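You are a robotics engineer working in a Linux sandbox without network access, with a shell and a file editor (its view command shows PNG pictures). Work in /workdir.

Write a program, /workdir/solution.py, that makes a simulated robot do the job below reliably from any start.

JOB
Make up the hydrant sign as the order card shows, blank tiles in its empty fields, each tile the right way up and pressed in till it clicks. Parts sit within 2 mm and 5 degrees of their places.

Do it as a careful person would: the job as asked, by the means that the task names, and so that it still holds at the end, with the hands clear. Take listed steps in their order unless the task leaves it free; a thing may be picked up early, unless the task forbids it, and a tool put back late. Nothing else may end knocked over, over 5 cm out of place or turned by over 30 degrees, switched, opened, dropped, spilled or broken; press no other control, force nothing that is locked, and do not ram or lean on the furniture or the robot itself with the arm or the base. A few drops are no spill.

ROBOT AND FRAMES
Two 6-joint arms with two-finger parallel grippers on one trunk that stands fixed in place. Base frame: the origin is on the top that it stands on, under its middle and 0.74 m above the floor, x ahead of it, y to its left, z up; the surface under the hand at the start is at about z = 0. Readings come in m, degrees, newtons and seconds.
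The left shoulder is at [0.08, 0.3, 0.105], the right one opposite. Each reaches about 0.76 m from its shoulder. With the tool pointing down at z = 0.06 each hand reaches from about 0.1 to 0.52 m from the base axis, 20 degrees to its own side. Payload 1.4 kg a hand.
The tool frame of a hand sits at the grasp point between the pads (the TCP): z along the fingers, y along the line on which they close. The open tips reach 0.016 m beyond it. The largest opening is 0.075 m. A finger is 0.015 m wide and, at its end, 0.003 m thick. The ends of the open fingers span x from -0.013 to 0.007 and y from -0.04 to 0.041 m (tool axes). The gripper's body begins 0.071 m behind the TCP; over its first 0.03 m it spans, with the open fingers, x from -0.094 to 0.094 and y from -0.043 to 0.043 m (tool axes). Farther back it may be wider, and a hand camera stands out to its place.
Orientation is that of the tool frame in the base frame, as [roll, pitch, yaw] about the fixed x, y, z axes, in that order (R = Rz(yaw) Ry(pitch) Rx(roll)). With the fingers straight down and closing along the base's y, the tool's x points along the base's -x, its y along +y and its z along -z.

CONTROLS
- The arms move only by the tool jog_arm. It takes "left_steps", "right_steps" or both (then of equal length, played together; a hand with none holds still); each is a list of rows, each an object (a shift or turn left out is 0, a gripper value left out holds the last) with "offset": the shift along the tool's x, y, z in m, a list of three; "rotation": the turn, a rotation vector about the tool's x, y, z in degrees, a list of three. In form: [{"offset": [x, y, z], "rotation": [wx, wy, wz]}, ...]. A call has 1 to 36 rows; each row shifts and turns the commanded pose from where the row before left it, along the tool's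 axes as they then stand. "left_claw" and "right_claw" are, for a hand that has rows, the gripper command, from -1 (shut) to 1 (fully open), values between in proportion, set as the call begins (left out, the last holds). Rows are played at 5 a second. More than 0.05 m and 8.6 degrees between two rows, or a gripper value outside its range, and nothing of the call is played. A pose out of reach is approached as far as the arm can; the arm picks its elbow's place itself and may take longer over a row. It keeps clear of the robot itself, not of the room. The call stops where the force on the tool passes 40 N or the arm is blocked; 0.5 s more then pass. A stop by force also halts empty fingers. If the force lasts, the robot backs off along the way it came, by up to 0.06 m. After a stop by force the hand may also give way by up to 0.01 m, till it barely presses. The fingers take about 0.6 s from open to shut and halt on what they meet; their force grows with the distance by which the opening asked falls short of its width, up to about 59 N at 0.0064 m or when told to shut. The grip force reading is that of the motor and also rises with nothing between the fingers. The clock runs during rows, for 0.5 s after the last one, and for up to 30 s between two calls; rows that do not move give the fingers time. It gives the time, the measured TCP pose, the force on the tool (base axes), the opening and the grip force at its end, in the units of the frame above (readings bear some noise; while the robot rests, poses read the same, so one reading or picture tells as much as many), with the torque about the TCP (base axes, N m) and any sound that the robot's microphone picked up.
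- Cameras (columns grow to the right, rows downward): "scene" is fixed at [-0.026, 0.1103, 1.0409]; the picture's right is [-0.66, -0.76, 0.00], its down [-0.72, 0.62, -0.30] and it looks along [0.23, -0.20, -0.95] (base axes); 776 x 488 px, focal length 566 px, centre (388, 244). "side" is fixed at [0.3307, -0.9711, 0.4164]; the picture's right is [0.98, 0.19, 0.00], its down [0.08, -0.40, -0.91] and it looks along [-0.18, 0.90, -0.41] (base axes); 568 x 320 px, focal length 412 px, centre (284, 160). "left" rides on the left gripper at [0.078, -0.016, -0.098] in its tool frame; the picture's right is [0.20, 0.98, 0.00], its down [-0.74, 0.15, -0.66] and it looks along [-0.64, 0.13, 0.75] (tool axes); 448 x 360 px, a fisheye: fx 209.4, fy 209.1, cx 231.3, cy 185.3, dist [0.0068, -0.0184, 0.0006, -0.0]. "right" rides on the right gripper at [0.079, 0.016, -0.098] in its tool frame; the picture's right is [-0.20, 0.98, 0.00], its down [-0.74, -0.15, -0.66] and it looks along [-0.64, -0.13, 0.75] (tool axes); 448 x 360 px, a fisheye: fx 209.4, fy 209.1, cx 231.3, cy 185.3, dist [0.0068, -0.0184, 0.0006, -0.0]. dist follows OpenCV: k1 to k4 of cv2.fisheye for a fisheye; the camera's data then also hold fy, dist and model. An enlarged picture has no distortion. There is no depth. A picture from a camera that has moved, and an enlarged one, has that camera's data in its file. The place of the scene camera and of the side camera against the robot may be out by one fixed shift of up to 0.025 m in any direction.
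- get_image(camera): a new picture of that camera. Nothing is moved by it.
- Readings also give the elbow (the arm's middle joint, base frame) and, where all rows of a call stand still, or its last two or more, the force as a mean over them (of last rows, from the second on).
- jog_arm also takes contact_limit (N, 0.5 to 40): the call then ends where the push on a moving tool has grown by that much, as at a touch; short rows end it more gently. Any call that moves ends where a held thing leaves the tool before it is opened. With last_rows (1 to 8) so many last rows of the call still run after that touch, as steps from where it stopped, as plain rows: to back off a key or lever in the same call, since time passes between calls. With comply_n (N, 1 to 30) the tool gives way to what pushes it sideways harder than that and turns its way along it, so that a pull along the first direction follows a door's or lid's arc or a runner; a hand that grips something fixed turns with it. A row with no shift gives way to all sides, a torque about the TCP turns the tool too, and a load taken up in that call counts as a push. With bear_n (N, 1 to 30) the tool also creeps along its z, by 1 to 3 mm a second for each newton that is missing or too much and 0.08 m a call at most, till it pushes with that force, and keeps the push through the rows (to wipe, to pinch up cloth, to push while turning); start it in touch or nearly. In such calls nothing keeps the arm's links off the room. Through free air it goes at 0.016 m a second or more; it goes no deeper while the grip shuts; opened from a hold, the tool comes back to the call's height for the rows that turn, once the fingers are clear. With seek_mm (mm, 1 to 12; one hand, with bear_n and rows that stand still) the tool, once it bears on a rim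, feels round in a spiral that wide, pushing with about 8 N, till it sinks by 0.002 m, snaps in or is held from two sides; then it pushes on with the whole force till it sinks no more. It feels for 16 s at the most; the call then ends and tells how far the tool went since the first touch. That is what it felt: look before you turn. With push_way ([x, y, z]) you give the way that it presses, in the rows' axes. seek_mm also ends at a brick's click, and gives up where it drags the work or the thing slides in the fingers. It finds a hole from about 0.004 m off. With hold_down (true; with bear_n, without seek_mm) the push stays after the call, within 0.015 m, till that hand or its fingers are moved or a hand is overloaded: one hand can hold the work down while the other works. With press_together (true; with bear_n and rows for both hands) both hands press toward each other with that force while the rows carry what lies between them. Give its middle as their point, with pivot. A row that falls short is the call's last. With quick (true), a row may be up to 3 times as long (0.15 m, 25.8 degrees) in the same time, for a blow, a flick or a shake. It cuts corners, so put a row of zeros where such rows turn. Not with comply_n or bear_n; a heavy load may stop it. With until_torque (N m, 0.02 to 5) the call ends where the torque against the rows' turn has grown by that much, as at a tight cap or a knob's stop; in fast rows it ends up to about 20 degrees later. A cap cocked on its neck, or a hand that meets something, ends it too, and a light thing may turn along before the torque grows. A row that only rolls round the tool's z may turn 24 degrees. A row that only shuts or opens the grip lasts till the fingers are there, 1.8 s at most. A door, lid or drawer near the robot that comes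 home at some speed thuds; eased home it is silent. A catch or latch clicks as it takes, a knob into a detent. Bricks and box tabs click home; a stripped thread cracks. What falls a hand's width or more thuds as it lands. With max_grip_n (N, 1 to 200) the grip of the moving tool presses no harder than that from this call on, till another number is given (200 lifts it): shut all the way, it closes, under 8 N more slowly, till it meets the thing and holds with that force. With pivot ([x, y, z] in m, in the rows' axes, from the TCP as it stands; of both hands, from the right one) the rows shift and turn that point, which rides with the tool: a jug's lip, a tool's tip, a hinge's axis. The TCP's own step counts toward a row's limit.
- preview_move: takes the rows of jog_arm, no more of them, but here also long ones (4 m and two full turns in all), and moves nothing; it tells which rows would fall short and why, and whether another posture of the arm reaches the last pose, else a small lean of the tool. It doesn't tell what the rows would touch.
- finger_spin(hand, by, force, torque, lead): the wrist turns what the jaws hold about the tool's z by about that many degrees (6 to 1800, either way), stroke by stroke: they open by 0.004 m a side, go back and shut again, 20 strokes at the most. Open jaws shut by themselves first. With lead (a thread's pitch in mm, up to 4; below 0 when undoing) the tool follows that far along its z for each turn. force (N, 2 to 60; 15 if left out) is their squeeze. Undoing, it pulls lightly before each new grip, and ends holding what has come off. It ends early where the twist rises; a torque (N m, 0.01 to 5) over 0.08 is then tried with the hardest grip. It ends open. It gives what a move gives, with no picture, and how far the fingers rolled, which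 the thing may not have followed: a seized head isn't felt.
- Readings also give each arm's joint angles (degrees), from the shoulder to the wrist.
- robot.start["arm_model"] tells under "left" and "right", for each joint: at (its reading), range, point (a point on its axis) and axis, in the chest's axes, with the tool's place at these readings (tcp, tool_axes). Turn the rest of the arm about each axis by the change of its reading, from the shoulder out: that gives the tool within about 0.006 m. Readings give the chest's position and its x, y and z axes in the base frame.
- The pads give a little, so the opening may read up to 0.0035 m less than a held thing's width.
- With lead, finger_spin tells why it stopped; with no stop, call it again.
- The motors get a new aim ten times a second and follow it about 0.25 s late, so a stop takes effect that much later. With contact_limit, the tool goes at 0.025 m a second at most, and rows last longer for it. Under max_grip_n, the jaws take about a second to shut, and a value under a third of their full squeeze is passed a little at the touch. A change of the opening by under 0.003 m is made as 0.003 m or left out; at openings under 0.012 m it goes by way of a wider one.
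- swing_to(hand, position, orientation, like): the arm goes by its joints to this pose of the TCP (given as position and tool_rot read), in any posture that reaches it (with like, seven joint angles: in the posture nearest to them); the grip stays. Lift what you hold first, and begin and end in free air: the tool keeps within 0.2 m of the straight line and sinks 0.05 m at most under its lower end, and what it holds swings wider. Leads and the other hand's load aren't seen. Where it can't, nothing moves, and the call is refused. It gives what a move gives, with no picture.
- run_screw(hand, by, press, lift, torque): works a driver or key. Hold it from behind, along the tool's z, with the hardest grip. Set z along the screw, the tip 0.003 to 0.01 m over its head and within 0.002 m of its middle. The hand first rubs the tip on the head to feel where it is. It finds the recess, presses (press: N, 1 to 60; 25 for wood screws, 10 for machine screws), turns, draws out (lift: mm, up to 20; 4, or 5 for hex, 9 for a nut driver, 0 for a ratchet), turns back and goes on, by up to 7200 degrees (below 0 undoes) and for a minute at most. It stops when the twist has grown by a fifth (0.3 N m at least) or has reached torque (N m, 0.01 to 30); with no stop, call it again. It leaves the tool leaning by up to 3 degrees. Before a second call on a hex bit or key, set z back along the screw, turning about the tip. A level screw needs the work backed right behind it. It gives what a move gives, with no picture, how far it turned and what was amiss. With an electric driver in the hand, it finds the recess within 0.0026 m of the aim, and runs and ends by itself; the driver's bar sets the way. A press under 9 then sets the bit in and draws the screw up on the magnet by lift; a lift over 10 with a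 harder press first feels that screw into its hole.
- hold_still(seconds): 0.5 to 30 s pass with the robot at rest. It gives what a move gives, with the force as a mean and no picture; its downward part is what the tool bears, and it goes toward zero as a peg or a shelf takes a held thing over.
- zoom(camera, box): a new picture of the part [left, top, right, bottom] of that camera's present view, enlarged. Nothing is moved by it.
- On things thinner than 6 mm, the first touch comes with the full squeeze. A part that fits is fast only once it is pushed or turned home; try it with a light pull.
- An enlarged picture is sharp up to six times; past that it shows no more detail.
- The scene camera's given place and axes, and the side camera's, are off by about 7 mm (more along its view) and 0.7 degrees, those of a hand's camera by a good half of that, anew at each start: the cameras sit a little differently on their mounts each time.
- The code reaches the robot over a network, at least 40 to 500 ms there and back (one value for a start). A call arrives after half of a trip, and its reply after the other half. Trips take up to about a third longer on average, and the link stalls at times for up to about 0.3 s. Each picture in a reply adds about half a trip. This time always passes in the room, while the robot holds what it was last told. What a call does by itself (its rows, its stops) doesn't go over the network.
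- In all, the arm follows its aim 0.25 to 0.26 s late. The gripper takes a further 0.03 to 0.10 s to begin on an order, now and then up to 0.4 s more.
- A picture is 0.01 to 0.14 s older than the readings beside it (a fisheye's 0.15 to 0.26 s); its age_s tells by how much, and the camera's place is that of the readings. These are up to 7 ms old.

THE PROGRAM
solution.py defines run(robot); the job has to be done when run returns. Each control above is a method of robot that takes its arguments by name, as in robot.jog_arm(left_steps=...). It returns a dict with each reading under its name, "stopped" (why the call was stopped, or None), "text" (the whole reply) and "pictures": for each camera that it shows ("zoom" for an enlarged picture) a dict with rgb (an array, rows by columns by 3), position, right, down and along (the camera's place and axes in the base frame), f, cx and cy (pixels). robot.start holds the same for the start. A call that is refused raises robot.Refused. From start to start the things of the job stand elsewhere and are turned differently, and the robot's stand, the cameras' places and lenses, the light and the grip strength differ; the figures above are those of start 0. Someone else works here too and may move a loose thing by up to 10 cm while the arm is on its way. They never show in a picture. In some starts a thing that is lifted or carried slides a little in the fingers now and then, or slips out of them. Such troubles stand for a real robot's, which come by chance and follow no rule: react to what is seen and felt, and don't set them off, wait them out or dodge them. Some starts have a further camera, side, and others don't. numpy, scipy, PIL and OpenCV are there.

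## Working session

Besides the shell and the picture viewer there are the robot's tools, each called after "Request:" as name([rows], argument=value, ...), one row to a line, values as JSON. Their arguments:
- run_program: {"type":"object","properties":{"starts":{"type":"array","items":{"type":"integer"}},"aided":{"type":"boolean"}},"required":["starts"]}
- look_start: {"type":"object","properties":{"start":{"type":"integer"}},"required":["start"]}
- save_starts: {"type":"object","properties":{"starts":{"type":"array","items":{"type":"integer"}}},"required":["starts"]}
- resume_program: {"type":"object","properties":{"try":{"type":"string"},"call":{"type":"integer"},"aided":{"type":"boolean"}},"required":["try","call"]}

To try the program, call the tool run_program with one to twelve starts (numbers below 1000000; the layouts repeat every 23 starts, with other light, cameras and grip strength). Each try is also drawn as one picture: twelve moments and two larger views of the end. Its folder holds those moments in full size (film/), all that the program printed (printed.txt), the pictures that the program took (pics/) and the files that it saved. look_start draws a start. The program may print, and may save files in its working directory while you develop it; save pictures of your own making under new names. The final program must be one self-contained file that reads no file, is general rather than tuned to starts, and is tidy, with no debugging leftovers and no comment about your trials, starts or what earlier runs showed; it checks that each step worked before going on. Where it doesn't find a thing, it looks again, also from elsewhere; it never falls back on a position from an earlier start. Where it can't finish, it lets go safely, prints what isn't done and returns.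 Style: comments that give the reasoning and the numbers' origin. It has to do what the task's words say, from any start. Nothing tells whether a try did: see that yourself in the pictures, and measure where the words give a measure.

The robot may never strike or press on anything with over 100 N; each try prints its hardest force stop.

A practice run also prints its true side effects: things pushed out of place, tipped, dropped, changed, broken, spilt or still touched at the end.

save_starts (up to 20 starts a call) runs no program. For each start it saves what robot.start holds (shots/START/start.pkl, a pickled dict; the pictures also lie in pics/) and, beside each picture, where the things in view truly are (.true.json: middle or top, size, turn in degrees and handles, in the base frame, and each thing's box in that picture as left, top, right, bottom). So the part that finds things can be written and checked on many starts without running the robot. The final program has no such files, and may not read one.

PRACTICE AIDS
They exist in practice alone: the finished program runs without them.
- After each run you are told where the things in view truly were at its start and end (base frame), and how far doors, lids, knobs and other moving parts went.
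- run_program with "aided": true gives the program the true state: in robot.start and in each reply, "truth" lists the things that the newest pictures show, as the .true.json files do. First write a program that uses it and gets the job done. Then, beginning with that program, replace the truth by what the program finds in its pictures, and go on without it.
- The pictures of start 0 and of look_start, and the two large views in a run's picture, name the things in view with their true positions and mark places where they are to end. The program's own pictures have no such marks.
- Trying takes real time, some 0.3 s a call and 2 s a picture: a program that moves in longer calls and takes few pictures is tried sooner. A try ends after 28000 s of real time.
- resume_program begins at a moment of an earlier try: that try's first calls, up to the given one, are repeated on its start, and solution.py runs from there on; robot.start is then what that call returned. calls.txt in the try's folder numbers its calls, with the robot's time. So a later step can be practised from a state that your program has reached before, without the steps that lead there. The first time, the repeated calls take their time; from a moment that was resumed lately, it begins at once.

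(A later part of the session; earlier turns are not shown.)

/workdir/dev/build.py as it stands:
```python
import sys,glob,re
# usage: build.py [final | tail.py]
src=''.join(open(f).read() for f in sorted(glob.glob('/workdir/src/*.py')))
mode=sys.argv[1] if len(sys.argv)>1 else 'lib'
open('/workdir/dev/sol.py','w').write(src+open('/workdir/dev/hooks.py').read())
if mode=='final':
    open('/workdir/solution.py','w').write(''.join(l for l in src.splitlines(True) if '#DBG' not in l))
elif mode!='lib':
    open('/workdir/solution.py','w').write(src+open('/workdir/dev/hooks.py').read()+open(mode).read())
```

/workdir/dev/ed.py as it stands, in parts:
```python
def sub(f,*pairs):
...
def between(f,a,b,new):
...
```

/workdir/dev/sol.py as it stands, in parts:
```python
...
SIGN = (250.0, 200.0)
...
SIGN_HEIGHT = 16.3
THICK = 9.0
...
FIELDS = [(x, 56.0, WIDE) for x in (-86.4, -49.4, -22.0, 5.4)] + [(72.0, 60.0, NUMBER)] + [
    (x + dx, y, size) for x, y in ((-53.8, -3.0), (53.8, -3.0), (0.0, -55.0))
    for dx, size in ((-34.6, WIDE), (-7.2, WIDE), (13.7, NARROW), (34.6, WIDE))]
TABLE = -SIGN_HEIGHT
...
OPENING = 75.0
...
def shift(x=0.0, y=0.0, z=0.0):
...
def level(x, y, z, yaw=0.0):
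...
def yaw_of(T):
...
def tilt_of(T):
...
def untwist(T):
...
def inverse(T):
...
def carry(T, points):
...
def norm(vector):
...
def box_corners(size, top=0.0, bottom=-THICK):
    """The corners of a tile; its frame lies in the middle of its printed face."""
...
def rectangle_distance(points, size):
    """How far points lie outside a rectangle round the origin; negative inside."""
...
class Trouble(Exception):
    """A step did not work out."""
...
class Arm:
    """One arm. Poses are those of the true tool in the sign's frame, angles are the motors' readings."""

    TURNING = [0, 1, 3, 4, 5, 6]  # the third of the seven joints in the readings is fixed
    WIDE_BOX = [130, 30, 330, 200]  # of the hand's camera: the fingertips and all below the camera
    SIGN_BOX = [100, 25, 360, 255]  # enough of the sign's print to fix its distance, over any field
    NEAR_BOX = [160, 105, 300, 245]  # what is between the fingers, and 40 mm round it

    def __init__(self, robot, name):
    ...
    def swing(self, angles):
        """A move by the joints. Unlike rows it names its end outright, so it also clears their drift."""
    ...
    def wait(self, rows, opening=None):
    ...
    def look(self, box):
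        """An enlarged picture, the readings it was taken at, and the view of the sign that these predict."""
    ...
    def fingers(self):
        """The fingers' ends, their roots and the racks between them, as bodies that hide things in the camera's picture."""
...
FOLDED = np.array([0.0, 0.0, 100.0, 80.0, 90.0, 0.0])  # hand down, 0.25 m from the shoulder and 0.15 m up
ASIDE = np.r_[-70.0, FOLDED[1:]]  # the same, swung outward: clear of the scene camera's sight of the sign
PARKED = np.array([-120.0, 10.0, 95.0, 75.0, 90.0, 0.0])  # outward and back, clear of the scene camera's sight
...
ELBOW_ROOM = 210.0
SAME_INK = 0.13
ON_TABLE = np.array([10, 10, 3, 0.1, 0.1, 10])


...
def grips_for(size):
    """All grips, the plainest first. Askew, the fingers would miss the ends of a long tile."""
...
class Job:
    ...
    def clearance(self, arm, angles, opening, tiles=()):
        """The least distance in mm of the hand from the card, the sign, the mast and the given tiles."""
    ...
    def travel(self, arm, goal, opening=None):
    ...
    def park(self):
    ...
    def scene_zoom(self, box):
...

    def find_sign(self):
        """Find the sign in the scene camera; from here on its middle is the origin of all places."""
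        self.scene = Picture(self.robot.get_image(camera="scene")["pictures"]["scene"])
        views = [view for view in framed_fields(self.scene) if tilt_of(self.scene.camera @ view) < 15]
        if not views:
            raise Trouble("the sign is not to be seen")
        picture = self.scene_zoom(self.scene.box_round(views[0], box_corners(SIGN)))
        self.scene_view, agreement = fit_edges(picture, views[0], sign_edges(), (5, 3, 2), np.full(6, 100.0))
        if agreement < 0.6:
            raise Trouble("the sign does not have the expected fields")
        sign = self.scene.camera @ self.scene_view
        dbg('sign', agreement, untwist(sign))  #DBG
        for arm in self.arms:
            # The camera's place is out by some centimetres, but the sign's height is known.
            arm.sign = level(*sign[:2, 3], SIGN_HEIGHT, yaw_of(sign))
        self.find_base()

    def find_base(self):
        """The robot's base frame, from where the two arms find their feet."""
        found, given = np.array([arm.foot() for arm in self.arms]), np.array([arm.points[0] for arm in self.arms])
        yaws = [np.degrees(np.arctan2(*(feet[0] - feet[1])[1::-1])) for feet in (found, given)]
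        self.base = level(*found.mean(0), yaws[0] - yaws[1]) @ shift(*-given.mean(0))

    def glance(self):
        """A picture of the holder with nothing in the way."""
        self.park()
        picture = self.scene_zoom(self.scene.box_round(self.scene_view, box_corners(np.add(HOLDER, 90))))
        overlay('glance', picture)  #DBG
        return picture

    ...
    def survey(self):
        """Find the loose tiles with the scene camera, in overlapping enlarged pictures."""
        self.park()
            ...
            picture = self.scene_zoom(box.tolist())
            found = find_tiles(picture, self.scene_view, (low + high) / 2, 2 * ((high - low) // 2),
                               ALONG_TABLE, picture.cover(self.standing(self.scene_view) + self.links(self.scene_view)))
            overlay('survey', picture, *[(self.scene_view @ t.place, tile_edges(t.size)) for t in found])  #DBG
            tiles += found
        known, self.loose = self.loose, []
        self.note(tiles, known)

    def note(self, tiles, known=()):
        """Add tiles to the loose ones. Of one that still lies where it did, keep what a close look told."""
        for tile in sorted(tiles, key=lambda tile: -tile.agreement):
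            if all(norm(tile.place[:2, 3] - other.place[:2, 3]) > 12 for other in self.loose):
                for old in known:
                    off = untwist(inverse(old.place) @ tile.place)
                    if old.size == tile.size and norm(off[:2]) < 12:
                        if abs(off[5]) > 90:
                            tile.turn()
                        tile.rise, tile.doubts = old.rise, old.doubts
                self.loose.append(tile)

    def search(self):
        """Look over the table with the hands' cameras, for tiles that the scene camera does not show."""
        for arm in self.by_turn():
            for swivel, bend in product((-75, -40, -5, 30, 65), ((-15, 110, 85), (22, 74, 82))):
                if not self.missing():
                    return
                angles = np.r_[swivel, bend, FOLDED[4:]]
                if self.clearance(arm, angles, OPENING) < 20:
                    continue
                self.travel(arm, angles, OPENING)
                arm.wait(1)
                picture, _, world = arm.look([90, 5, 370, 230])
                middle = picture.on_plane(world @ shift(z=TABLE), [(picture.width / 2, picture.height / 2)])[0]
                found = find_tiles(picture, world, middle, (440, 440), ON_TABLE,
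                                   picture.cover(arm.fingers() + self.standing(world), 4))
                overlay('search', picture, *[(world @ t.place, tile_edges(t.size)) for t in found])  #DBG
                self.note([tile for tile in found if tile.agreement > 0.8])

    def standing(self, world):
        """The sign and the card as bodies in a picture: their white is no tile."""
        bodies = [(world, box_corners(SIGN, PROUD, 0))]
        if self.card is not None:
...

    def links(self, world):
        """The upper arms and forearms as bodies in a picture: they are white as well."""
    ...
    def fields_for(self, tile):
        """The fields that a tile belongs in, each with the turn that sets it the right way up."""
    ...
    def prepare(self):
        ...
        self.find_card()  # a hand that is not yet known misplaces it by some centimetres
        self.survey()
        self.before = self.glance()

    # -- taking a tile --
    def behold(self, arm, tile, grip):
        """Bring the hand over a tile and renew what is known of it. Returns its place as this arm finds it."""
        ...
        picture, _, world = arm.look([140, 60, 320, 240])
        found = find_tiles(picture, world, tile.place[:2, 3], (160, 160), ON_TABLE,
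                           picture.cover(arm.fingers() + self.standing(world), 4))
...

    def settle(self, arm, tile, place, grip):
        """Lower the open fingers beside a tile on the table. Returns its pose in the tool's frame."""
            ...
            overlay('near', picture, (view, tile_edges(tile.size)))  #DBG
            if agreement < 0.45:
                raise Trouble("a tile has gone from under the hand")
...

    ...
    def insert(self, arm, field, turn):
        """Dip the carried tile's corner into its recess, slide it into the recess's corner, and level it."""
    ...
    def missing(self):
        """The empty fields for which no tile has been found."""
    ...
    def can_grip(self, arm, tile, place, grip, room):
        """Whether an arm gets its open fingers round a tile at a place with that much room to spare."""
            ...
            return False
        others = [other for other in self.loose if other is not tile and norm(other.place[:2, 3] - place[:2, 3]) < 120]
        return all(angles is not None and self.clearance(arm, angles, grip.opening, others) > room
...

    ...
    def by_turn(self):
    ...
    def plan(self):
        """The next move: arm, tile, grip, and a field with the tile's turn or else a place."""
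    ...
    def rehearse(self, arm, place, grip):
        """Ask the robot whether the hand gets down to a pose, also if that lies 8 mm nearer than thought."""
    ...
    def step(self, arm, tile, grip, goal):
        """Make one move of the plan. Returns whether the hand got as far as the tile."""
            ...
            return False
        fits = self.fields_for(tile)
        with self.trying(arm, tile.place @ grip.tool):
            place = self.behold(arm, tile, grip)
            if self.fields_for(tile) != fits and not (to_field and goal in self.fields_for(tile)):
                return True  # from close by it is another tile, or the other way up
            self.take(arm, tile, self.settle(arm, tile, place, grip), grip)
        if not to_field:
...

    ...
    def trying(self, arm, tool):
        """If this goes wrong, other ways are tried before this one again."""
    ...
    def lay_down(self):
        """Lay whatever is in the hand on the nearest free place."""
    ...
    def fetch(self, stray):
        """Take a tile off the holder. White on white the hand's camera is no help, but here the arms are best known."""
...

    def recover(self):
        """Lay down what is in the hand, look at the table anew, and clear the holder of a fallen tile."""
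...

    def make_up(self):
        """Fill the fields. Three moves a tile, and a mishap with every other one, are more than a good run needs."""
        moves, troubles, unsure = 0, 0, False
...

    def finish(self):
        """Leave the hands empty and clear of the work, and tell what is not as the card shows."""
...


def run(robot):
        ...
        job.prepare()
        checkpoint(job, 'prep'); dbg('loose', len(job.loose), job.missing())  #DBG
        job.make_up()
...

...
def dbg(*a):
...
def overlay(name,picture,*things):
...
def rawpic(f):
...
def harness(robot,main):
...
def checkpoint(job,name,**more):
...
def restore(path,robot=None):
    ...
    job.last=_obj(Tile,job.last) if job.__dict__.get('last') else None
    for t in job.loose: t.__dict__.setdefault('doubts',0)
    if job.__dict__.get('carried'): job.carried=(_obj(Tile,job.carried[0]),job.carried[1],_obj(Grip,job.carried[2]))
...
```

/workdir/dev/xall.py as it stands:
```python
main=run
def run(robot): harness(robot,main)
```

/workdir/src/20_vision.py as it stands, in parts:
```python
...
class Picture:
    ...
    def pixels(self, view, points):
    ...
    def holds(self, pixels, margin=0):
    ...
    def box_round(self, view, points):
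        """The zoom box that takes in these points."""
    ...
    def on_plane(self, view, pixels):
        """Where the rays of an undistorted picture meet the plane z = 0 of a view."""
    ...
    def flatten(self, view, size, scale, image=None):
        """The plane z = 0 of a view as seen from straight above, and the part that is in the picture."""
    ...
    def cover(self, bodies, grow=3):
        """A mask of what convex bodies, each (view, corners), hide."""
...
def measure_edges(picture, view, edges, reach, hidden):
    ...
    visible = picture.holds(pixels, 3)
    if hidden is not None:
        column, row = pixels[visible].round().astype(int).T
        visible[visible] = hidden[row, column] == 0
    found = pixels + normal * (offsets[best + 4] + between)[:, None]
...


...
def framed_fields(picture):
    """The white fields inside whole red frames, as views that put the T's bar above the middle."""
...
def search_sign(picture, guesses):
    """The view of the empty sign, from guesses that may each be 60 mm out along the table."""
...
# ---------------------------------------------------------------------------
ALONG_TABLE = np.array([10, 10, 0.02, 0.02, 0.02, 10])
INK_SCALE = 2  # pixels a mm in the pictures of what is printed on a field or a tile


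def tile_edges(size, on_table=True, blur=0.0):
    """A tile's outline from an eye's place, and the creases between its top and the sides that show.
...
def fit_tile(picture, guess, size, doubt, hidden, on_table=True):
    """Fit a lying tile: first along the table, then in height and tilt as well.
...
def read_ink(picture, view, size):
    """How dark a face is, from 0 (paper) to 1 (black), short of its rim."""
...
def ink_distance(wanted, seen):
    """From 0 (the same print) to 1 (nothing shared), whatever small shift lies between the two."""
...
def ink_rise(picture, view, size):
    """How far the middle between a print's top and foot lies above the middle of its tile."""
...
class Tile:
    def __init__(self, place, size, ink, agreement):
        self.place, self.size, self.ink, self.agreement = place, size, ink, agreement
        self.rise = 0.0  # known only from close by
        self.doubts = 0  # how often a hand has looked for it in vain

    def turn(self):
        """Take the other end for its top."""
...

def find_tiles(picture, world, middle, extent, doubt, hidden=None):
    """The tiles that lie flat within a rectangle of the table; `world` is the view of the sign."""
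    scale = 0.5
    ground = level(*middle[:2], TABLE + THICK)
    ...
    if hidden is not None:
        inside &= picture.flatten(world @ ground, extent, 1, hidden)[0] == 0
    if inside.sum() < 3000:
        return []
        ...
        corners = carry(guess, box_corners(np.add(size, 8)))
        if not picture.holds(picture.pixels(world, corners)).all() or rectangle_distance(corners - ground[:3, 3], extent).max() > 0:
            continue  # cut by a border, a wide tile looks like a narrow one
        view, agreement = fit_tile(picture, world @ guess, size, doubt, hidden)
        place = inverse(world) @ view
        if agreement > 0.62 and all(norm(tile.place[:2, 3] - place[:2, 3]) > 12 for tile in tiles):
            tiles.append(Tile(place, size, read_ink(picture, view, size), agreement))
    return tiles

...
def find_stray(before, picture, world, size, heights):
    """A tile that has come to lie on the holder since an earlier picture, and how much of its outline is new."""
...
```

```bash
cd /workdir; python3 - <<'E'
import sys; sys.path.insert(0,'dev')
from ed import *
sub('src/20_vision.py',
('''        self.rise = 0.0  # known only from close by
        self.doubts = 0  # how often a hand has looked for it in vain
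''','''        self.visited = False  # whether a hand has come to look at it
        self.doubts = 0  # how often that was in vain
        self.rise = 0.0  # known only from close by

    def distance(self, other):
        return norm(self.place[:2, 3] - other.place[:2, 3])
'''),
('''def find_tiles(picture, world, middle, extent, doubt, hidden=None):
    """The tiles that lie flat within a rectangle of the table; `world` is the view of the sign."""
''','''def find_tiles(picture, world, middle, extent, hidden, close=False):
    """The tiles that lie flat within a rectangle of the table; `world` is the view of the sign.

    Only from close by does a tile's size tell its height, and may a finger hide some of it.
    """
'''),
('''    if hidden is not None:
        inside &= picture.flatten(world @ ground, extent, 1, hidden)[0] == 0
''','''    inside &= picture.flatten(world @ ground, extent, 1, hidden)[0] == 0
'''),
('''        if not picture.holds(picture.pixels(world, corners)).all() or rectangle_distance(corners - ground[:3, 3], extent).max() > 0:
            continue  # cut by a border, a wide tile looks like a narrow one
        view, agreement = fit_tile(picture, world @ guess, size, doubt, hidden)
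        place = inverse(world) @ view
        if agreement > 0.62 and all(norm(tile.place[:2, 3] - place[:2, 3]) > 12 for tile in tiles):
            tiles.append(Tile(place, size, read_ink(picture, view, size), agreement))
''','''        pixels = picture.pixels(world, corners).astype(int)
        if (not picture.holds(pixels).all() or rectangle_distance(corners - ground[:3, 3], extent).max() > 0
                or not close and hidden[pixels[:, 1], pixels[:, 0]].any()):
            continue  # cut by a border, a wide tile looks like a narrow one
        view, agreement = fit_tile(picture, world @ guess, size, ON_TABLE if close else ALONG_TABLE, hidden)
        place = inverse(world) @ view
        if agreement > 0.8 and all(rectangle_distance((inverse(tile.place) @ place)[:3, 3], tile.size) > 3 for tile in tiles):
            tiles.append(Tile(place, size, read_ink(picture, view, size), agreement))
'''),
('''ALONG_TABLE = np.array([10, 10, 0.02, 0.02, 0.02, 10])
''','''ALONG_TABLE = np.array([10, 10, 0.02, 0.02, 0.02, 10])
ON_TABLE = np.array([10, 10, 3, 0.1, 0.1, 10])
'''))
sub('src/40_job.py',('''ON_TABLE = np.array([10, 10, 3, 0.1, 0.1, 10])
''',''))
between('src/40_job.py','    def find_sign(self):','    def find_base(self):','''    def find_sign(self):
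        """Find the sign with the scene camera or else with a hand's. From here on its middle is the origin of all places."""
        def lying(picture):
            return [picture.camera @ view for view in framed_fields(picture) if tilt_of(picture.camera @ view) < 15]

        self.scene = Picture(self.robot.get_image(camera="scene")["pictures"]["scene"])
        signs = lying(self.scene)
        for arm, swivel in product(self.arms, (25, 55)):
            if not signs:
                for angles in (ASIDE, FOLDED, np.r_[swivel, 0, 100, 50, 90, 0]):  # the fingers 30 degrees forward
                    arm.swing(angles)
                signs = [level(*sign[:2, 3], SIGN_HEIGHT, yaw_of(sign)) for sign in lying(arm.look(arm.TABLE_BOX)[0])]
                for angles in (FOLDED, ASIDE, PARKED):
                    arm.swing(angles)
        if not signs:
            raise Trouble("the sign is not to be seen")
        guess = inverse(self.scene.camera) @ signs[0]
        picture = self.scene_zoom(self.scene.box_round(guess, box_corners(np.add(SIGN, 40))))
        self.scene_view, agreement = search_sign(picture, [guess @ level(0, 0, 0, yaw) for yaw in (0, -4, 4)])
        if agreement < 0.6:
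            raise Trouble("the sign does not have the expected fields")
        sign = self.scene.camera @ self.scene_view
        dbg('sign', agreement, untwist(sign), untwist(signs[0]))  #DBG
        for arm in self.arms:
            # The camera's place is out by some centimetres, but the sign's height is known.
            arm.sign = level(*sign[:2, 3], SIGN_HEIGHT, yaw_of(sign))
        self.find_base()

''')
between('src/40_job.py','            found = find_tiles(picture, self.scene_view, (low','    def standing(self','''            found = find_tiles(picture, self.scene_view, (low + high) / 2, 2 * ((high - low) // 2),
                               picture.cover(self.standing(self.scene_view) + self.links(self.scene_view)))
            overlay('survey', picture, *[(self.scene_view @ t.place, tile_edges(t.size)) for t in found])  #DBG
            tiles += found
        # Of a tile that still lies where it did, what a close look told is kept.
        self.loose = [old for old in self.loose if old.visited and any(
            old.distance(tile) < 12 and abs(np.sin(np.radians(yaw_of(old.place) - yaw_of(tile.place)))) < 0.25 for tile in tiles)]
        self.note(tiles, 12)

    def note(self, tiles, apart):
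        """Add those tiles to the loose ones that lie so far apart from them. Returns the new ones."""
        known = len(self.loose)
        for tile in sorted(tiles, key=lambda tile: -tile.agreement):
            if all(tile.distance(other) > apart for other in self.loose):
                self.loose.append(tile)
        return self.loose[known:]

    def inspect(self, tiles):
        """While any tile is missing, read the print of these from close by."""
        for tile in tiles:
            if self.missing() and not tile.visited:
                for grip, arm in product(grips_for(tile.size), self.by_turn()):
                    if self.can_grip(arm, tile, tile.place, grip, -4) and self.rehearse(arm, tile.place, grip):
                        dbg('INSPECT', arm.name, tile.size, untwist(tile.place))  #DBG
                        with suppress(Trouble):
                            self.behold(arm, tile, grip)
                        break

    def search(self):
        """Look for missing tiles with the hands' cameras: among those with an unclear print, then all over the table."""
        self.inspect([tile for tile in self.loose if not self.fields_for(tile)])
        # Five ways out from each arm's foot, and the hand 0.18 and 0.33 m out: the pictures overlap.
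        for arm, swivel, bend in product(self.by_turn(), (-75, -40, -5, 30, 65), ((22, 74, 82), (-15, 110, 85))):
            angles = np.r_[swivel, bend, FOLDED[4:]]
            if self.missing() and self.clearance(arm, angles, OPENING) > 20:
                self.travel(arm, angles, OPENING)
                arm.wait(1)
                picture, _, world = arm.look(arm.TABLE_BOX)
                middle = picture.on_plane(world @ shift(z=TABLE), [(picture.width / 2, picture.height / 2)])[0]
                found = find_tiles(picture, world, middle, (440, 440), picture.cover(arm.fingers() + self.standing(world), 4))
                overlay('search', picture, *[(world @ t.place, tile_edges(t.size)) for t in found])  #DBG
                self.inspect(self.note(found, ASTRAY))
        self.inspect(self.loose)

''')
sub('src/40_job.py',('SAME_INK = 0.13\n','SAME_INK = 0.13\nASTRAY = 30.0\n'),
('''        self.survey()
        self.before = self.glance()''','''        self.survey()
        self.before = self.glance()
        dbg('loose', len(self.loose), self.missing())  #DBG
        self.search()'''))
sub('src/30_arm.py',('''    WIDE_BOX = [130''','''    TABLE_BOX = [90, 5, 370, 230]  # of the hand's camera: as much as can be enlarged without great distortion
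    WIDE_BOX = [130'''),("# of the hand's camera: the fingertips and all below","# the fingertips and all below"))
between('src/50_handle.py','        found = find_tiles(picture, world, tile.place[:2, 3]','    def settle(self','''        found = find_tiles(picture, world, tile.place[:2, 3], (160, 160), picture.cover(arm.fingers() + self.standing(world), 4), True)
        overlay('tiles', picture, *[(world @ t.place, tile_edges(t.size)) for t in found])  #DBG
        seen, tile.visited = min(found, key=tile.distance, default=None), True
        if seen is None or tile.distance(seen) > ASTRAY:
            tile.doubts += 1
            raise Trouble("a tile is not where it was seen")
        if abs(yaw_of(inverse(tile.place) @ seen.place)) > 90:
            seen.turn()
        dbg('seen', seen.agreement, untwist(inverse(tile.place) @ seen.place), seen.size, 'rise', ink_rise(picture, world @ seen.place, seen.size))  #DBG
        # Up to 10 mm are this arm's own error, which the tile's neighbours share.
        if seen.size != tile.size or tile.distance(seen) > 10 or abs(yaw_of(inverse(tile.place) @ seen.place)) > 5:
            tile.size, tile.place = seen.size, level(*seen.place[:2, 3], TABLE + THICK, yaw_of(seen.place))
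        elif grip.plain:  # the camera is then as far from the tile's top as from its foot
            tile.rise = ink_rise(picture, world @ seen.place, tile.size)
        tile.ink = seen.ink
        return seen.place

''')
sub('src/50_handle.py',("if agreement < 0.45:","if agreement < 0.7:"))
sub('src/60_plan.py',
('''        fits = self.fields_for(tile)
        with self.trying(arm, tile.place @ grip.tool):
            place = self.behold(arm, tile, grip)
            if self.fields_for(tile) != fits and not (to_field and goal in self.fields_for(tile)):
                return True  # from close by it is another tile, or the other way up
''','''        fits, expected = self.fields_for(tile), tile.place
        with self.trying(arm, tile.place @ grip.tool):
            place = self.behold(arm, tile, grip)
            if tile.place is not expected or not (goal in self.fields_for(tile) if to_field else self.fields_for(tile) == fits):
                return True  # from close by it lies elsewhere, is another tile, or is the other way up
'''),
("other is not tile and norm(other.place[:2, 3] - place[:2, 3]) < 120","other is not tile and norm(other.place[:2, 3] - place[:2, 3]) < 120"),
("; dbg('loose', len(job.loose), job.missing())","; dbg('loose', len(job.loose), job.missing())"))
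between('src/60_plan.py','    def recover(self):','    def finish(self):','''    def clear_holder(self, proof):
        """Take the last tile off the holder, if that share of a tile's outline is new there."""
        if self.last is None:
            return
        picture = self.glance()
        stray = find_stray(self.before, picture, self.scene_view, self.last.size, self.heights)
        dbg('STRAY', stray.agreement, untwist(stray.place), self.missing()); overlay('stray', picture, (self.scene_view @ stray.place, tile_edges(stray.size)))  #DBG
        on_table = carry(stray.place, box_corners(stray.size))[:, 2].max() < TABLE + THICK + 1
        if stray.agreement > proof and not on_table:
            self.loose = [tile for tile in self.loose if tile.distance(stray) > 15]
            self.fetch(stray)
            self.survey()

    def recover(self):
        """Lay down what is in the hand and find all tiles anew. A faint outline counts only if a tile is nowhere else."""
        self.lay_down()
        self.survey()
        self.clear_holder(0.6)
        self.search()
        if self.missing():
            self.clear_holder(0.35)

    def make_up(self):
        """Fill the fields. Three moves a tile, and a mishap with nearly every one, are more than a good run needs."""
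        moves, troubles, unsure = 0, 0, False
        while len(self.filled) < len(FIELDS):
            try:
                if unsure:
                    self.recover()
                    unsure = False
                move = self.plan()
                if move is None:
                    self.forgive()
                    move = self.plan()
                if move is None:
                    troubles += 3
                    raise Trouble("no tile for an open field is in reach")
                moves += 1 if self.step(*move) else 0.05
            except Trouble as trouble:
                dbg('TROUBLE', trouble); checkpoint(self, 'trouble')  #DBG
                troubles, unsure = troubles + 1, True
                if troubles > 14:
                    raise
            if moves > 4 * len(FIELDS):
                raise Trouble("the tiles are moved about without getting any further")

    def forgive(self):
        """With no other way left, try again what has failed before."""
        self.failed.clear()
        for tile in self.loose:
            tile.doubts = 0

''')
sub('src/60_plan.py',("Three moves a tile,","Four moves a tile,"))
E
sed -i "s/for t in job.loose: t.__dict__.setdefault('doubts',0)/for t in job.loose: t.__dict__.setdefault('doubts',0); t.__dict__.setdefault('visited',False)/" dev/hooks.py
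cat > dev/xprep.py <<'E'
def main(robot):
    job=Job(robot); job.prepare(); checkpoint(job,'prep'); dbg('loose',len(job.loose),job.missing()); job.park()
def run(robot): harness(robot,main)
E
python3 dev/build.py lib; python3 -m pyflakes dev/sol.py 2>/dev/null | head
cat > dev/t8.py <<'E'
from replay import *
import sol
orig=sol.fit_tile; A=[]
def spy(*a):
    v,g=orig(*a); A.append(round(g,2)); return v,g
sol.fit_tile=spy
for run in sorted(glob.glob('runs/02[01]_start*')):
    cs=glob.glob(run+'/c*prep.pkl')
    if not cs: continue
    job,_=restore(cs[0]); n0=int(cs[0].split('/c')[-1][:4]); tiles=[]; A.clear()
    for f in sorted(glob.glob(run+'/r*_survey.pkl')):
        if int(f.split('/r')[-1][:4])>n0: break
        picture,_=rawpic(f)
        ground=picture.on_plane(job.scene_view@shift(z=TABLE),[(0,0),(picture.width,0),(0,picture.height),(picture.width,picture.height)])
        reach = carry(job.base, [(0, -750, 0), (620, 750, 0)])
        low = np.maximum(ground[:, :2].min(0), reach[:, :2].min(0)); high = np.minimum(ground[:, :2].max(0), reach[:, :2].max(0))
        tiles+=find_tiles(picture,job.scene_view,(low+high)/2,2*((high-low)//2),picture.cover(job.standing(job.scene_view)+job.links(job.scene_view)))
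    job.loose=[]; job.note(tiles,12)
    ds=[min(ink_distance(job.order[k],ink) for k in range(17) if FIELDS[k][2]==t.size for ink in (t.ink,t.ink[::-1,::-1].copy())) for t in job.loose]
    print(run,len(job.loose),job.missing(),'agree',sorted(A)[:6],'ink',np.sort(ds)[-4:])
E
python3 dev/t8.py
```

```text
runs/020_start0 16 {15} agree [np.float64(0.81), np.float64(0.84), np.float64(0.88), np.float64(0.93), np.float64(0.95), np.float64(0.98)] ink [0.1  0.1  0.11 0.12]
runs/020_start1 17 set() agree [np.float64(0.32), np.float64(0.36), np.float64(0.61), np.float64(0.64), np.float64(0.93), np.float64(0.97)] ink [0.04 0.05 0.05 0.08]
runs/020_start13 17 set() agree [np.float64(0.6), np.float64(0.81), np.float64(0.81), np.float64(0.85), np.float64(0.95), np.float64(0.96)] ink [0.03 0.03 0.04 0.04]
runs/020_start19 16 {15} agree [np.float64(0.52), np.float64(0.58), np.float64(0.81), np.float64(0.86), np.float64(0.89), np.float64(0.96)] ink [0.02 0.02 0.03 0.06]
runs/021_start0 16 {15} agree [np.float64(0.81), np.float64(0.84), np.float64(0.88), np.float64(0.92), np.float64(0.93), np.float64(0.98)] ink [0.1  0.1  0.11 0.12]
runs/021_start13 17 set() agree [np.float64(0.6), np.float64(0.81), np.float64(0.81), np.float64(0.94), np.float64(0.96), np.float64(0.98)] ink [0.03 0.03 0.04 0.04]
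runs/021_start19 16 {15} agree [np.float64(0.52), np.float64(0.58), np.float64(0.81), np.float64(0.87), np.float64(0.89), np.float64(0.96)] ink [0.02 0.03 0.03 0.06]
runs/021_start6 16 {13, 14} agree [np.float64(0.49), np.float64(0.57), np.float64(0.77), np.float64(0.79), np.float64(0.98), np.float64(0.98)] ink [0.06 0.07 0.1  0.13]
```

```bash
cd /workdir; python3 dev/build.py dev/xprep.py
```

```text
(no output)
```

Request:
run_program(starts=[25,26,27,28,30,31,32,33])

```text
start 25: the program ran to its end; ended at 106 s after 74 calls; force stops 0; side effects: none; picture: runs/022_start25/film.png
truly, at the start (base frame, m): letter tile middle [0.129, -0.459, 0.005], turned -84.0 degrees; digit tile middle [0.296, 0.145, 0.005], turned -64.0 degrees; digit tile middle [0.387, -0.442, 0.005], turned -76.0 degrees; digit tile middle [0.176, -0.024, 0.005], turned -104.0 degrees; number tile middle [0.452, -0.378, 0.005], turned -93.0 degrees; digit tile middle [0.341, -0.591, 0.005], turned -156.0 degrees; digit tile middle [0.259, -0.022, 0.005], turned -90.0 degrees; comma tile middle [0.154, 0.034, 0.005], turned -155.0 degrees; digit tile middle [0.395, -0.504, 0.005], turned -112.0 degrees; blank tile middle [0.252, -0.412, 0.005], turned -122.0 degrees; blank tile middle [0.443, -0.036, 0.005], turned -70.0 degrees; narrow blank tile middle [0.172, -0.293, 0.005], turned 14.0 degrees; blank tile middle [0.256, 0.079, 0.005], turned -106.0 degrees; blank tile middle [0.379, 0.105, 0.005], turned -103.0 degrees; digit tile middle [0.349, 0.057, 0.005], turned -95.0 degrees; comma tile middle [0.139, -0.557, 0.005], turned -75.0 degrees
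truly, at the end (base frame, m): letter tile middle [0.129, -0.459, 0.005], turned -84.0 degrees; digit tile middle [0.296, 0.145, 0.005], turned -64.0 degrees; digit tile middle [0.387, -0.442, 0.005], turned -76.0 degrees; digit tile middle [0.176, -0.024, 0.005], turned -104.0 degrees; number tile middle [0.452, -0.378, 0.005], turned -93.0 degrees; digit tile middle [0.341, -0.591, 0.005], turned -156.0 degrees; digit tile middle [0.259, -0.022, 0.005], turned -90.0 degrees; comma tile middle [0.154, 0.034, 0.005], turned -155.0 degrees; digit tile middle [0.395, -0.504, 0.005], turned -112.0 degrees; blank tile middle [0.252, -0.412, 0.005], turned -122.0 degrees; blank tile middle [0.443, -0.036, 0.005], turned -70.0 degrees; narrow blank tile middle [0.172, -0.293, 0.005], turned 14.0 degrees; blank tile middle [0.256, 0.079, 0.005], turned -106.0 degrees; blank tile middle [0.379, 0.105, 0.005], turned -103.0 degrees; digit tile middle [0.349, 0.057, 0.005], turned -95.0 degrees; comma tile middle [0.139, -0.557, 0.005], turned -75.0 degrees

start 26: the program ran to its end; ended at 123 s after 79 calls; force stops 0; side effects: none; picture: runs/022_start26/film.png
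truly, at the start (base frame, m): letter tile middle [0.238, -0.259, 0.005], turned -117.0 degrees; digit tile middle [0.173, 0.267, 0.005], turned -89.0 degrees; digit tile middle [0.449, -0.203, 0.005], turned -37.0 degrees; digit tile middle [0.19, 0.152, 0.005], turned -111.0 degrees; number tile middle [0.416, -0.308, 0.005], turned -6.0 degrees; digit tile middle [0.396, -0.377, 0.005], turned 51.0 degrees; digit tile middle [0.291, 0.17, 0.005], turned -81.0 degrees; comma tile middle [0.35, 0.309, 0.005], turned -83.0 degrees; digit tile middle [0.327, -0.256, 0.005], turned -88.0 degrees; blank tile middle [0.345, -0.206, 0.005], turned -95.0 degrees; blank tile middle [0.405, 0.228, 0.005], turned -72.0 degrees; narrow blank tile middle [0.15, -0.186, 0.005], turned -166.0 degrees; blank tile middle [0.169, 0.208, 0.005], turned -54.0 degrees; blank tile middle [0.447, 0.163, 0.005], turned -128.0 degrees; digit tile middle [0.318, 0.263, 0.005], turned -105.0 degrees; comma tile middle [0.198, -0.425, 0.005], turned 34.0 degrees
truly, at the end (base frame, m): letter tile middle [0.238, -0.259, 0.005], turned -117.0 degrees; digit tile middle [0.173, 0.267, 0.005], turned -89.0 degrees; digit tile middle [0.449, -0.203, 0.005], turned -37.0 degrees; digit tile middle [0.19, 0.152, 0.005], turned -111.0 degrees; number tile middle [0.416, -0.308, 0.005], turned -6.0 degrees; digit tile middle [0.396, -0.377, 0.005], turned 51.0 degrees; digit tile middle [0.291, 0.17, 0.005], turned -81.0 degrees; comma tile middle [0.35, 0.309, 0.005], turned -83.0 degrees; digit tile middle [0.327, -0.256, 0.005], turned -88.0 degrees; blank tile middle [0.345, -0.206, 0.005], turned -95.0 degrees; blank tile middle [0.405, 0.228, 0.005], turned -72.0 degrees; narrow blank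 tile middle [0.15, -0.186, 0.005], turned -166.0 degrees; blank tile middle [0.169, 0.208, 0.005], turned -54.0 degrees; blank tile middle [0.447, 0.163, 0.005], turned -128.0 degrees; digit tile middle [0.318, 0.263, 0.005], turned -105.0 degrees; comma tile middle [0.198, -0.425, 0.005], turned 34.0 degrees

start 27: the program ran to its end; ended at 161 s after 120 calls; force stops 0; side effects: none; picture: runs/022_start27/film.png
truly, at the start (base frame, m): letter tile middle [0.227, -0.325, 0.005], turned -113.0 degrees; digit tile middle [0.238, 0.236, 0.005], turned -73.0 degrees; digit tile middle [0.359, -0.257, 0.005], turned -70.0 degrees; digit tile middle [0.173, 0.08, 0.005], turned -81.0 degrees; number tile middle [0.447, -0.415, 0.005], turned -67.0 degrees; digit tile middle [0.315, -0.415, 0.005], turned -118.0 degrees; digit tile middle [0.276, 0.126, 0.005], turned -84.0 degrees; comma tile middle [0.298, 0.266, 0.005], turned -99.0 degrees; digit tile middle [0.414, -0.347, 0.005], turned -130.0 degrees; blank tile middle [0.146, -0.16, 0.005], turned 65.0 degrees; blank tile middle [0.456, 0.198, 0.005], turned -115.0 degrees; narrow blank tile middle [0.29, -0.299, 0.005], turned -135.0 degrees; blank tile middle [0.245, 0.17, 0.005], turned -90.0 degrees; blank tile middle [0.379, 0.255, 0.005], turned -91.0 degrees; digit tile middle [0.38, 0.18, 0.005], turned -100.0 degrees; comma tile middle [0.305, -0.499, 0.005], turned 62.0 degrees
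truly, at the end (base frame, m): letter tile middle [0.227, -0.325, 0.005], turned -113.0 degrees; digit tile middle [0.238, 0.236, 0.005], turned -73.0 degrees; digit tile middle [0.359, -0.257, 0.005], turned -70.0 degrees; digit tile middle [0.173, 0.08, 0.005], turned -81.0 degrees; number tile middle [0.447, -0.415, 0.005], turned -67.0 degrees; digit tile middle [0.315, -0.415, 0.005], turned -118.0 degrees; digit tile middle [0.276, 0.126, 0.005], turned -84.0 degrees; comma tile middle [0.298, 0.266, 0.005], turned -99.0 degrees; digit tile middle [0.414, -0.347, 0.005], turned -130.0 degrees; blank tile middle [0.146, -0.16, 0.005], turned 65.0 degrees; blank tile middle [0.456, 0.198, 0.005], turned -115.0 degrees; narrow blank tile middle [0.29, -0.299, 0.005], turned -135.0 degrees; blank tile middle [0.245, 0.17, 0.005], turned -90.0 degrees; blank tile middle [0.379, 0.255, 0.005], turned -91.0 degrees; digit tile middle [0.38, 0.18, 0.005], turned -100.0 degrees; comma tile middle [0.305, -0.499, 0.005], turned 62.0 degrees

start 28: the program ran to its end; ended at 155 s after 120 calls; force stops 0; side effects: none; picture: runs/022_start28/film.png
truly, at the start (base frame, m): letter tile middle [0.087, -0.141, 0.005], turned 157.0 degrees; digit tile middle [0.302, 0.272, 0.005], turned -104.0 degrees; digit tile middle [0.421, -0.223, 0.005], turned -50.0 degrees; digit tile middle [0.19, 0.164, 0.005], turned -76.0 degrees; number tile middle [0.435, -0.289, 0.005], turned -163.0 degrees; digit tile middle [0.399, -0.394, 0.005], turned 31.0 degrees; digit tile middle [0.325, 0.173, 0.005], turned -88.0 degrees; comma tile middle [0.117, 0.365, 0.005], turned 139.0 degrees; digit tile middle [0.303, -0.31, 0.005], turned -113.0 degrees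; blank tile middle [0.278, -0.238, 0.005], turned -128.0 degrees; blank tile middle [0.456, 0.22, 0.005], turned -71.0 degrees; narrow blank tile middle [0.188, -0.236, 0.005], turned -12.0 degrees; blank tile middle [0.142, 0.219, 0.005], turned -103.0 degrees; blank tile middle [0.281, 0.325, 0.005], turned -92.0 degrees; digit tile middle [0.385, 0.252, 0.005], turned -109.0 degrees; comma tile middle [0.301, -0.374, 0.005], turned -156.0 degrees
truly, at the end (base frame, m): letter tile middle [0.087, -0.141, 0.005], turned 157.0 degrees; digit tile middle [0.302, 0.272, 0.005], turned -104.0 degrees; digit tile middle [0.421, -0.223, 0.005], turned -50.0 degrees; digit tile middle [0.19, 0.164, 0.005], turned -76.0 degrees; number tile middle [0.435, -0.289, 0.005], turned -163.0 degrees; digit tile middle [0.399, -0.394, 0.005], turned 31.0 degrees; digit tile middle [0.325, 0.173, 0.005], turned -88.0 degrees; comma tile middle [0.117, 0.365, 0.005], turned 139.0 degrees; digit tile middle [0.303, -0.31, 0.005], turned -113.0 degrees; blank tile middle [0.278, -0.238, 0.005], turned -128.0 degrees; blank tile middle [0.456, 0.22, 0.005], turned -71.0 degrees; narrow blank tile middle [0.188, -0.236, 0.005], turned -12.0 degrees; blank tile middle [0.142, 0.219, 0.005], turned -103.0 degrees; blank tile middle [0.281, 0.325, 0.005], turned -92.0 degrees; digit tile middle [0.385, 0.252, 0.005], turned -109.0 degrees; comma tile middle [0.301, -0.374, 0.005], turned -156.0 degrees

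start 30: the program ran to its end; ended at 281 s after 151 calls; force stops 0; side effects: none; picture: runs/022_start30/film.png
truly, at the start (base frame, m): letter tile middle [0.181, -0.228, 0.005], turned -73.0 degrees; digit tile middle [0.315, 0.275, 0.005], turned -70.0 degrees; digit tile middle [0.412, -0.248, 0.005], turned -103.0 degrees; digit tile middle [0.181, 0.149, 0.005], turned -100.0 degrees; number tile middle [0.38, -0.393, 0.005], turned -37.0 degrees; digit tile middle [0.194, -0.301, 0.005], turned -106.0 degrees; digit tile middle [0.281, 0.159, 0.005], turned -85.0 degrees; comma tile middle [0.354, 0.333, 0.005], turned -81.0 degrees; digit tile middle [0.245, -0.243, 0.005], turned -93.0 degrees; blank tile middle [0.339, -0.244, 0.005], turned -89.0 degrees; blank tile middle [0.407, 0.235, 0.005], turned -110.0 degrees; narrow blank tile middle [0.243, -0.2, 0.005], turned -92.0 degrees; blank tile middle [0.162, 0.214, 0.005], turned -75.0 degrees; blank tile middle [0.483, 0.302, 0.005], turned -127.0 degrees; digit tile middle [0.344, 0.218, 0.005], turned -114.0 degrees; comma tile middle [0.279, -0.432, 0.005], turned 86.0 degrees
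truly, at the end (base frame, m): letter tile middle [0.181, -0.228, 0.005], turned -73.0 degrees; digit tile middle [0.315, 0.275, 0.005], turned -70.0 degrees; digit tile middle [0.412, -0.248, 0.005], turned -103.0 degrees; digit tile middle [0.181, 0.149, 0.005], turned -100.0 degrees; number tile middle [0.38, -0.393, 0.005], turned -37.0 degrees; digit tile middle [0.194, -0.301, 0.005], turned -106.0 degrees; digit tile middle [0.281, 0.159, 0.005], turned -85.0 degrees; comma tile middle [0.354, 0.333, 0.005], turned -81.0 degrees; digit tile middle [0.245, -0.243, 0.005], turned -93.0 degrees; blank tile middle [0.339, -0.244, 0.005], turned -89.0 degrees; blank tile middle [0.407, 0.235, 0.005], turned -110.0 degrees; narrow blank tile middle [0.243, -0.2, 0.005], turned -92.0 degrees; blank tile middle [0.162, 0.214, 0.005], turned -75.0 degrees; blank tile middle [0.483, 0.302, 0.005], turned -127.0 degrees; digit tile middle [0.344, 0.218, 0.005], turned -114.0 degrees; comma tile middle [0.279, -0.432, 0.005], turned 86.0 degrees

start 31: the program ran to its end; ended at 133 s after 96 calls; force stops 0; side effects: none; picture: runs/022_start31/film.png
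truly, at the start (base frame, m): letter tile middle [0.252, -0.261, 0.005], turned -77.0 degrees; digit tile middle [0.317, 0.319, 0.005], turned -73.0 degrees; digit tile middle [0.388, -0.26, 0.005], turned -75.0 degrees; digit tile middle [0.165, 0.048, 0.005], turned -106.0 degrees; number tile middle [0.53, -0.285, 0.005], turned -65.0 degrees; digit tile middle [0.427, -0.32, 0.005], turned 99.0 degrees; digit tile middle [0.264, 0.173, 0.005], turned -86.0 degrees; comma tile middle [0.241, 0.326, 0.005], turned -147.0 degrees; digit tile middle [0.329, -0.306, 0.005], turned -107.0 degrees; blank tile middle [0.273, -0.209, 0.005], turned -113.0 degrees; blank tile middle [0.391, 0.215, 0.005], turned -102.0 degrees; narrow blank tile middle [0.115, -0.13, 0.005], turned -164.0 degrees; blank tile middle [0.185, 0.209, 0.005], turned -119.0 degrees; blank tile middle [0.436, 0.313, 0.005], turned -93.0 degrees; digit tile middle [0.294, 0.233, 0.005], turned -110.0 degrees; comma tile middle [0.232, -0.41, 0.005], turned 65.0 degrees
truly, at the end (base frame, m): letter tile middle [0.252, -0.261, 0.005], turned -77.0 degrees; digit tile middle [0.317, 0.319, 0.005], turned -73.0 degrees; digit tile middle [0.388, -0.26, 0.005], turned -75.0 degrees; digit tile middle [0.165, 0.048, 0.005], turned -106.0 degrees; number tile middle [0.53, -0.285, 0.005], turned -65.0 degrees; digit tile middle [0.427, -0.32, 0.005], turned 99.0 degrees; digit tile middle [0.264, 0.173, 0.005], turned -86.0 degrees; comma tile middle [0.241, 0.326, 0.005], turned -147.0 degrees; digit tile middle [0.329, -0.306, 0.005], turned -107.0 degrees; blank tile middle [0.273, -0.209, 0.005], turned -113.0 degrees; blank tile middle [0.391, 0.215, 0.005], turned -102.0 degrees; narrow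 blank tile middle [0.115, -0.13, 0.005], turned -164.0 degrees; blank tile middle [0.185, 0.209, 0.005], turned -119.0 degrees; blank tile middle [0.436, 0.313, 0.005], turned -93.0 degrees; digit tile middle [0.294, 0.233, 0.005], turned -110.0 degrees; comma tile middle [0.232, -0.41, 0.005], turned 65.0 degrees

start 32: the program ran to its end; ended at 120 s after 92 calls; force stops 0; side effects: none; picture: runs/022_start32/film.png
truly, at the start (base frame, m): letter tile middle [0.143, -0.093, 0.005], turned -52.0 degrees; digit tile middle [0.269, 0.428, 0.005], turned -90.0 degrees; digit tile middle [0.369, -0.163, 0.005], turned -75.0 degrees; digit tile middle [0.113, 0.136, 0.005], turned -101.0 degrees; number tile middle [0.37, -0.248, 0.005], turned -79.0 degrees; digit tile middle [0.218, -0.185, 0.005], turned 68.0 degrees; digit tile middle [0.261, 0.273, 0.005], turned -89.0 degrees; comma tile middle [0.345, 0.264, 0.005], turned -122.0 degrees; digit tile middle [0.286, -0.169, 0.005], turned -109.0 degrees; blank tile middle [0.329, -0.102, 0.005], turned -90.0 degrees; blank tile middle [0.41, 0.318, 0.005], turned -85.0 degrees; narrow blank tile middle [0.125, 0.002, 0.005], turned -72.0 degrees; blank tile middle [0.166, 0.238, 0.005], turned -90.0 degrees; blank tile middle [0.442, 0.381, 0.005], turned -93.0 degrees; digit tile middle [0.315, 0.351, 0.005], turned -87.0 degrees; comma tile middle [0.148, -0.179, 0.005], turned 163.0 degrees
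truly, at the end (base frame, m): letter tile middle [0.143, -0.093, 0.005], turned -52.0 degrees; digit tile middle [0.269, 0.428, 0.005], turned -90.0 degrees; digit tile middle [0.369, -0.163, 0.005], turned -75.0 degrees; digit tile middle [0.113, 0.136, 0.005], turned -101.0 degrees; number tile middle [0.37, -0.248, 0.005], turned -79.0 degrees; digit tile middle [0.218, -0.185, 0.005], turned 68.0 degrees; digit tile middle [0.261, 0.273, 0.005], turned -89.0 degrees; comma tile middle [0.345, 0.264, 0.005], turned -122.0 degrees; digit tile middle [0.286, -0.169, 0.005], turned -109.0 degrees; blank tile middle [0.329, -0.102, 0.005], turned -90.0 degrees; blank tile middle [0.41, 0.318, 0.005], turned -85.0 degrees; narrow blank tile middle [0.125, 0.002, 0.005], turned -72.0 degrees; blank tile middle [0.166, 0.238, 0.005], turned -90.0 degrees; blank tile middle [0.442, 0.381, 0.005], turned -93.0 degrees; digit tile middle [0.315, 0.351, 0.005], turned -87.0 degrees; comma tile middle [0.148, -0.179, 0.005], turned 163.0 degrees

start 33: the program ran to its end; ended at 109 s after 92 calls; force stops 0; side effects: none; picture: runs/022_start33/film.png
truly, at the start (base frame, m): letter tile middle [0.116, -0.136, 0.005], turned -67.0 degrees; digit tile middle [0.325, 0.332, 0.005], turned -72.0 degrees; digit tile middle [0.39, -0.162, 0.005], turned -143.0 degrees; digit tile middle [0.162, 0.197, 0.005], turned -58.0 degrees; number tile middle [0.439, -0.238, 0.005], turned 47.0 degrees; digit tile middle [0.38, -0.348, 0.005], turned 147.0 degrees; digit tile middle [0.438, 0.225, 0.005], turned -88.0 degrees; comma tile middle [0.263, 0.339, 0.005], turned 108.0 degrees; digit tile middle [0.197, -0.227, 0.005], turned -54.0 degrees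; blank tile middle [0.325, -0.191, 0.005], turned -77.0 degrees; blank tile middle [0.496, 0.266, 0.005], turned -105.0 degrees; narrow blank tile middle [0.166, 0.001, 0.005], turned 118.0 degrees; blank tile middle [0.302, 0.227, 0.005], turned -106.0 degrees; blank tile middle [0.45, 0.339, 0.005], turned -77.0 degrees; digit tile middle [0.354, 0.277, 0.005], turned -94.0 degrees; comma tile middle [0.257, -0.267, 0.005], turned 179.0 degrees
truly, at the end (base frame, m): letter tile middle [0.116, -0.136, 0.005], turned -67.0 degrees; digit tile middle [0.325, 0.332, 0.005], turned -72.0 degrees; digit tile middle [0.39, -0.162, 0.005], turned -143.0 degrees; digit tile middle [0.162, 0.197, 0.005], turned -58.0 degrees; number tile middle [0.439, -0.238, 0.005], turned 47.0 degrees; digit tile middle [0.38, -0.348, 0.005], turned 147.0 degrees; digit tile middle [0.438, 0.225, 0.005], turned -88.0 degrees; comma tile middle [0.263, 0.339, 0.005], turned 108.0 degrees; digit tile middle [0.197, -0.227, 0.005], turned -54.0 degrees; blank tile middle [0.325, -0.191, 0.005], turned -77.0 degrees; blank tile middle [0.496, 0.266, 0.005], turned -105.0 degrees; narrow blank tile middle [0.166, 0.001, 0.005], turned 118.0 degrees; blank tile middle [0.302, 0.227, 0.005], turned -106.0 degrees; blank tile middle [0.45, 0.339, 0.005], turned -77.0 degrees; digit tile middle [0.354, 0.277, 0.005], turned -94.0 degrees; comma tile middle [0.257, -0.267, 0.005], turned 179.0 degrees
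```

```bash
cd /workdir; for d in runs/022_start*; do echo "$d: $(grep -E "loose|INSPECT|TROUBLE|Error| sign " $d/out.txt | cut -c1-110 | tr '\n' '|' | sed 's/  */ /g') srch $(ls $d | grep -c '^o.*search')"; done; sed -i "s/runs\/02\[01\]_start/runs\/022_start/" dev/t8.py; sed -i 's/A.append(round(g,2))/A.append(round(float(g),2))/' dev/t8.py; python3 dev/t8.py
```

```text
runs/022_start25: [8 9s] sign 1.0 [ 317.89 -196.41 27.25 0.18 0.65 -89.46] [ 317.01 -196.81 35.17 0.97 -0.5 -8|[74 100s] loose 17 set()|[74 100s] loose 17 set()| srch 0
runs/022_start26: [8 10s] sign 1.0 [314.75 -28.97 20.4 -0.23 -0.46 -90.06] [314.17 -29.13 22.47 0.02 -0.73 -90.06]|[79 113s] loose 17 set()|[79 113s] loose 17 set()| srch 0
runs/022_start27: [8 8s] sign 1.0 [313.06 -73.76 43.04 0.14 -0.18 -90.2 ] [312.04 -73.36 46.04 0.31 -0.39 -90.19]|[96 120s] loose 16 {13}|[117 150s] loose 17 set()| srch 5
runs/022_start28: [8 8s] sign 1.0 [331.95 -26.19 23.36 0.08 0.06 -89.6 ] [330.47 -25.94 26.23 0.2 -0.1 -89.59]|[108 131s] loose 16 {15}|[117 146s] loose 17 set()| srch 2
runs/022_start30: [8 11s] sign 1.0 [314.67 -33.33 37.96 -0.27 0.1 -90.06] [314.09 -33.41 40.07 -0.02 -0.23 -90.08]|[95 163s] loose 16 {15}|[148 270s] loose 17 set()| srch 12
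runs/022_start31: [8 9s] sign 1.0 [328.99 -17.33 34.65 0.24 0.08 -89.86] [328.09 -17.35 37.29 0.46 -0.26 -89.89]|[96 127s] loose 17 set()|[96 127s] loose 17 set()| srch 0
runs/022_start32: [8 8s] sign 1.0 [321.22 94.13 32.38 0.55 0.24 -90.21] [320.43 93.83 34.66 0.68 -0.1 -90.26]|[92 115s] loose 17 set()|[92 115s] loose 17 set()| srch 0
runs/022_start33: [8 8s] sign 1.0 [303.91 35.38 28.63 -0.09 0.16 -89.26] [301.78 35.08 32.8 0.11 -0.05 -89.27]|[92 106s] loose 17 set()|[92 106s] loose 17 set()| srch 0
runs/022_start25 17 set() agree [0.53, 0.58, 0.59, 0.6, 1.0, 1.0] ink [0.03 0.05 0.06 0.09]
runs/022_start26 17 set() agree [0.45, 0.49, 0.52, 0.52, 0.59, 0.81] ink [0.02 0.02 0.02 0.03]
runs/022_start27 16 {13} agree [0.47, 0.55, 0.77, 0.81, 0.89, 0.89] ink [0.02 0.02 0.02 0.04]
runs/022_start28 16 {15} agree [0.19, 0.21, 0.22, 0.26, 0.32, 0.49] ink [0.01 0.01 0.01 0.02]
runs/022_start30 16 {15} agree [0.36, 0.42, 0.47, 0.77, 0.83, 0.91] ink [0.02 0.03 0.04 0.04]
runs/022_start31 17 set() agree [0.46, 0.53, 0.64, 0.81, 0.85, 0.85] ink [0.02 0.02 0.02 0.06]
runs/022_start32 17 set() agree [0.32, 0.55, 0.9, 0.91, 0.95, 0.96] ink [0.03 0.03 0.03 0.03]
runs/022_start33 17 set() agree [0.26, 0.26, 0.28, 0.31, 0.31, 0.32] ink [0.01 0.01 0.01 0.02]
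```

```bash
cd /workdir; sed -i 's/if agreement > 0.8 and all(rectangle_distance/if agreement > 0.7 and all(rectangle_distance/' src/20_vision.py; python3 dev/build.py dev/xall.py
```

```text
(no output)
```

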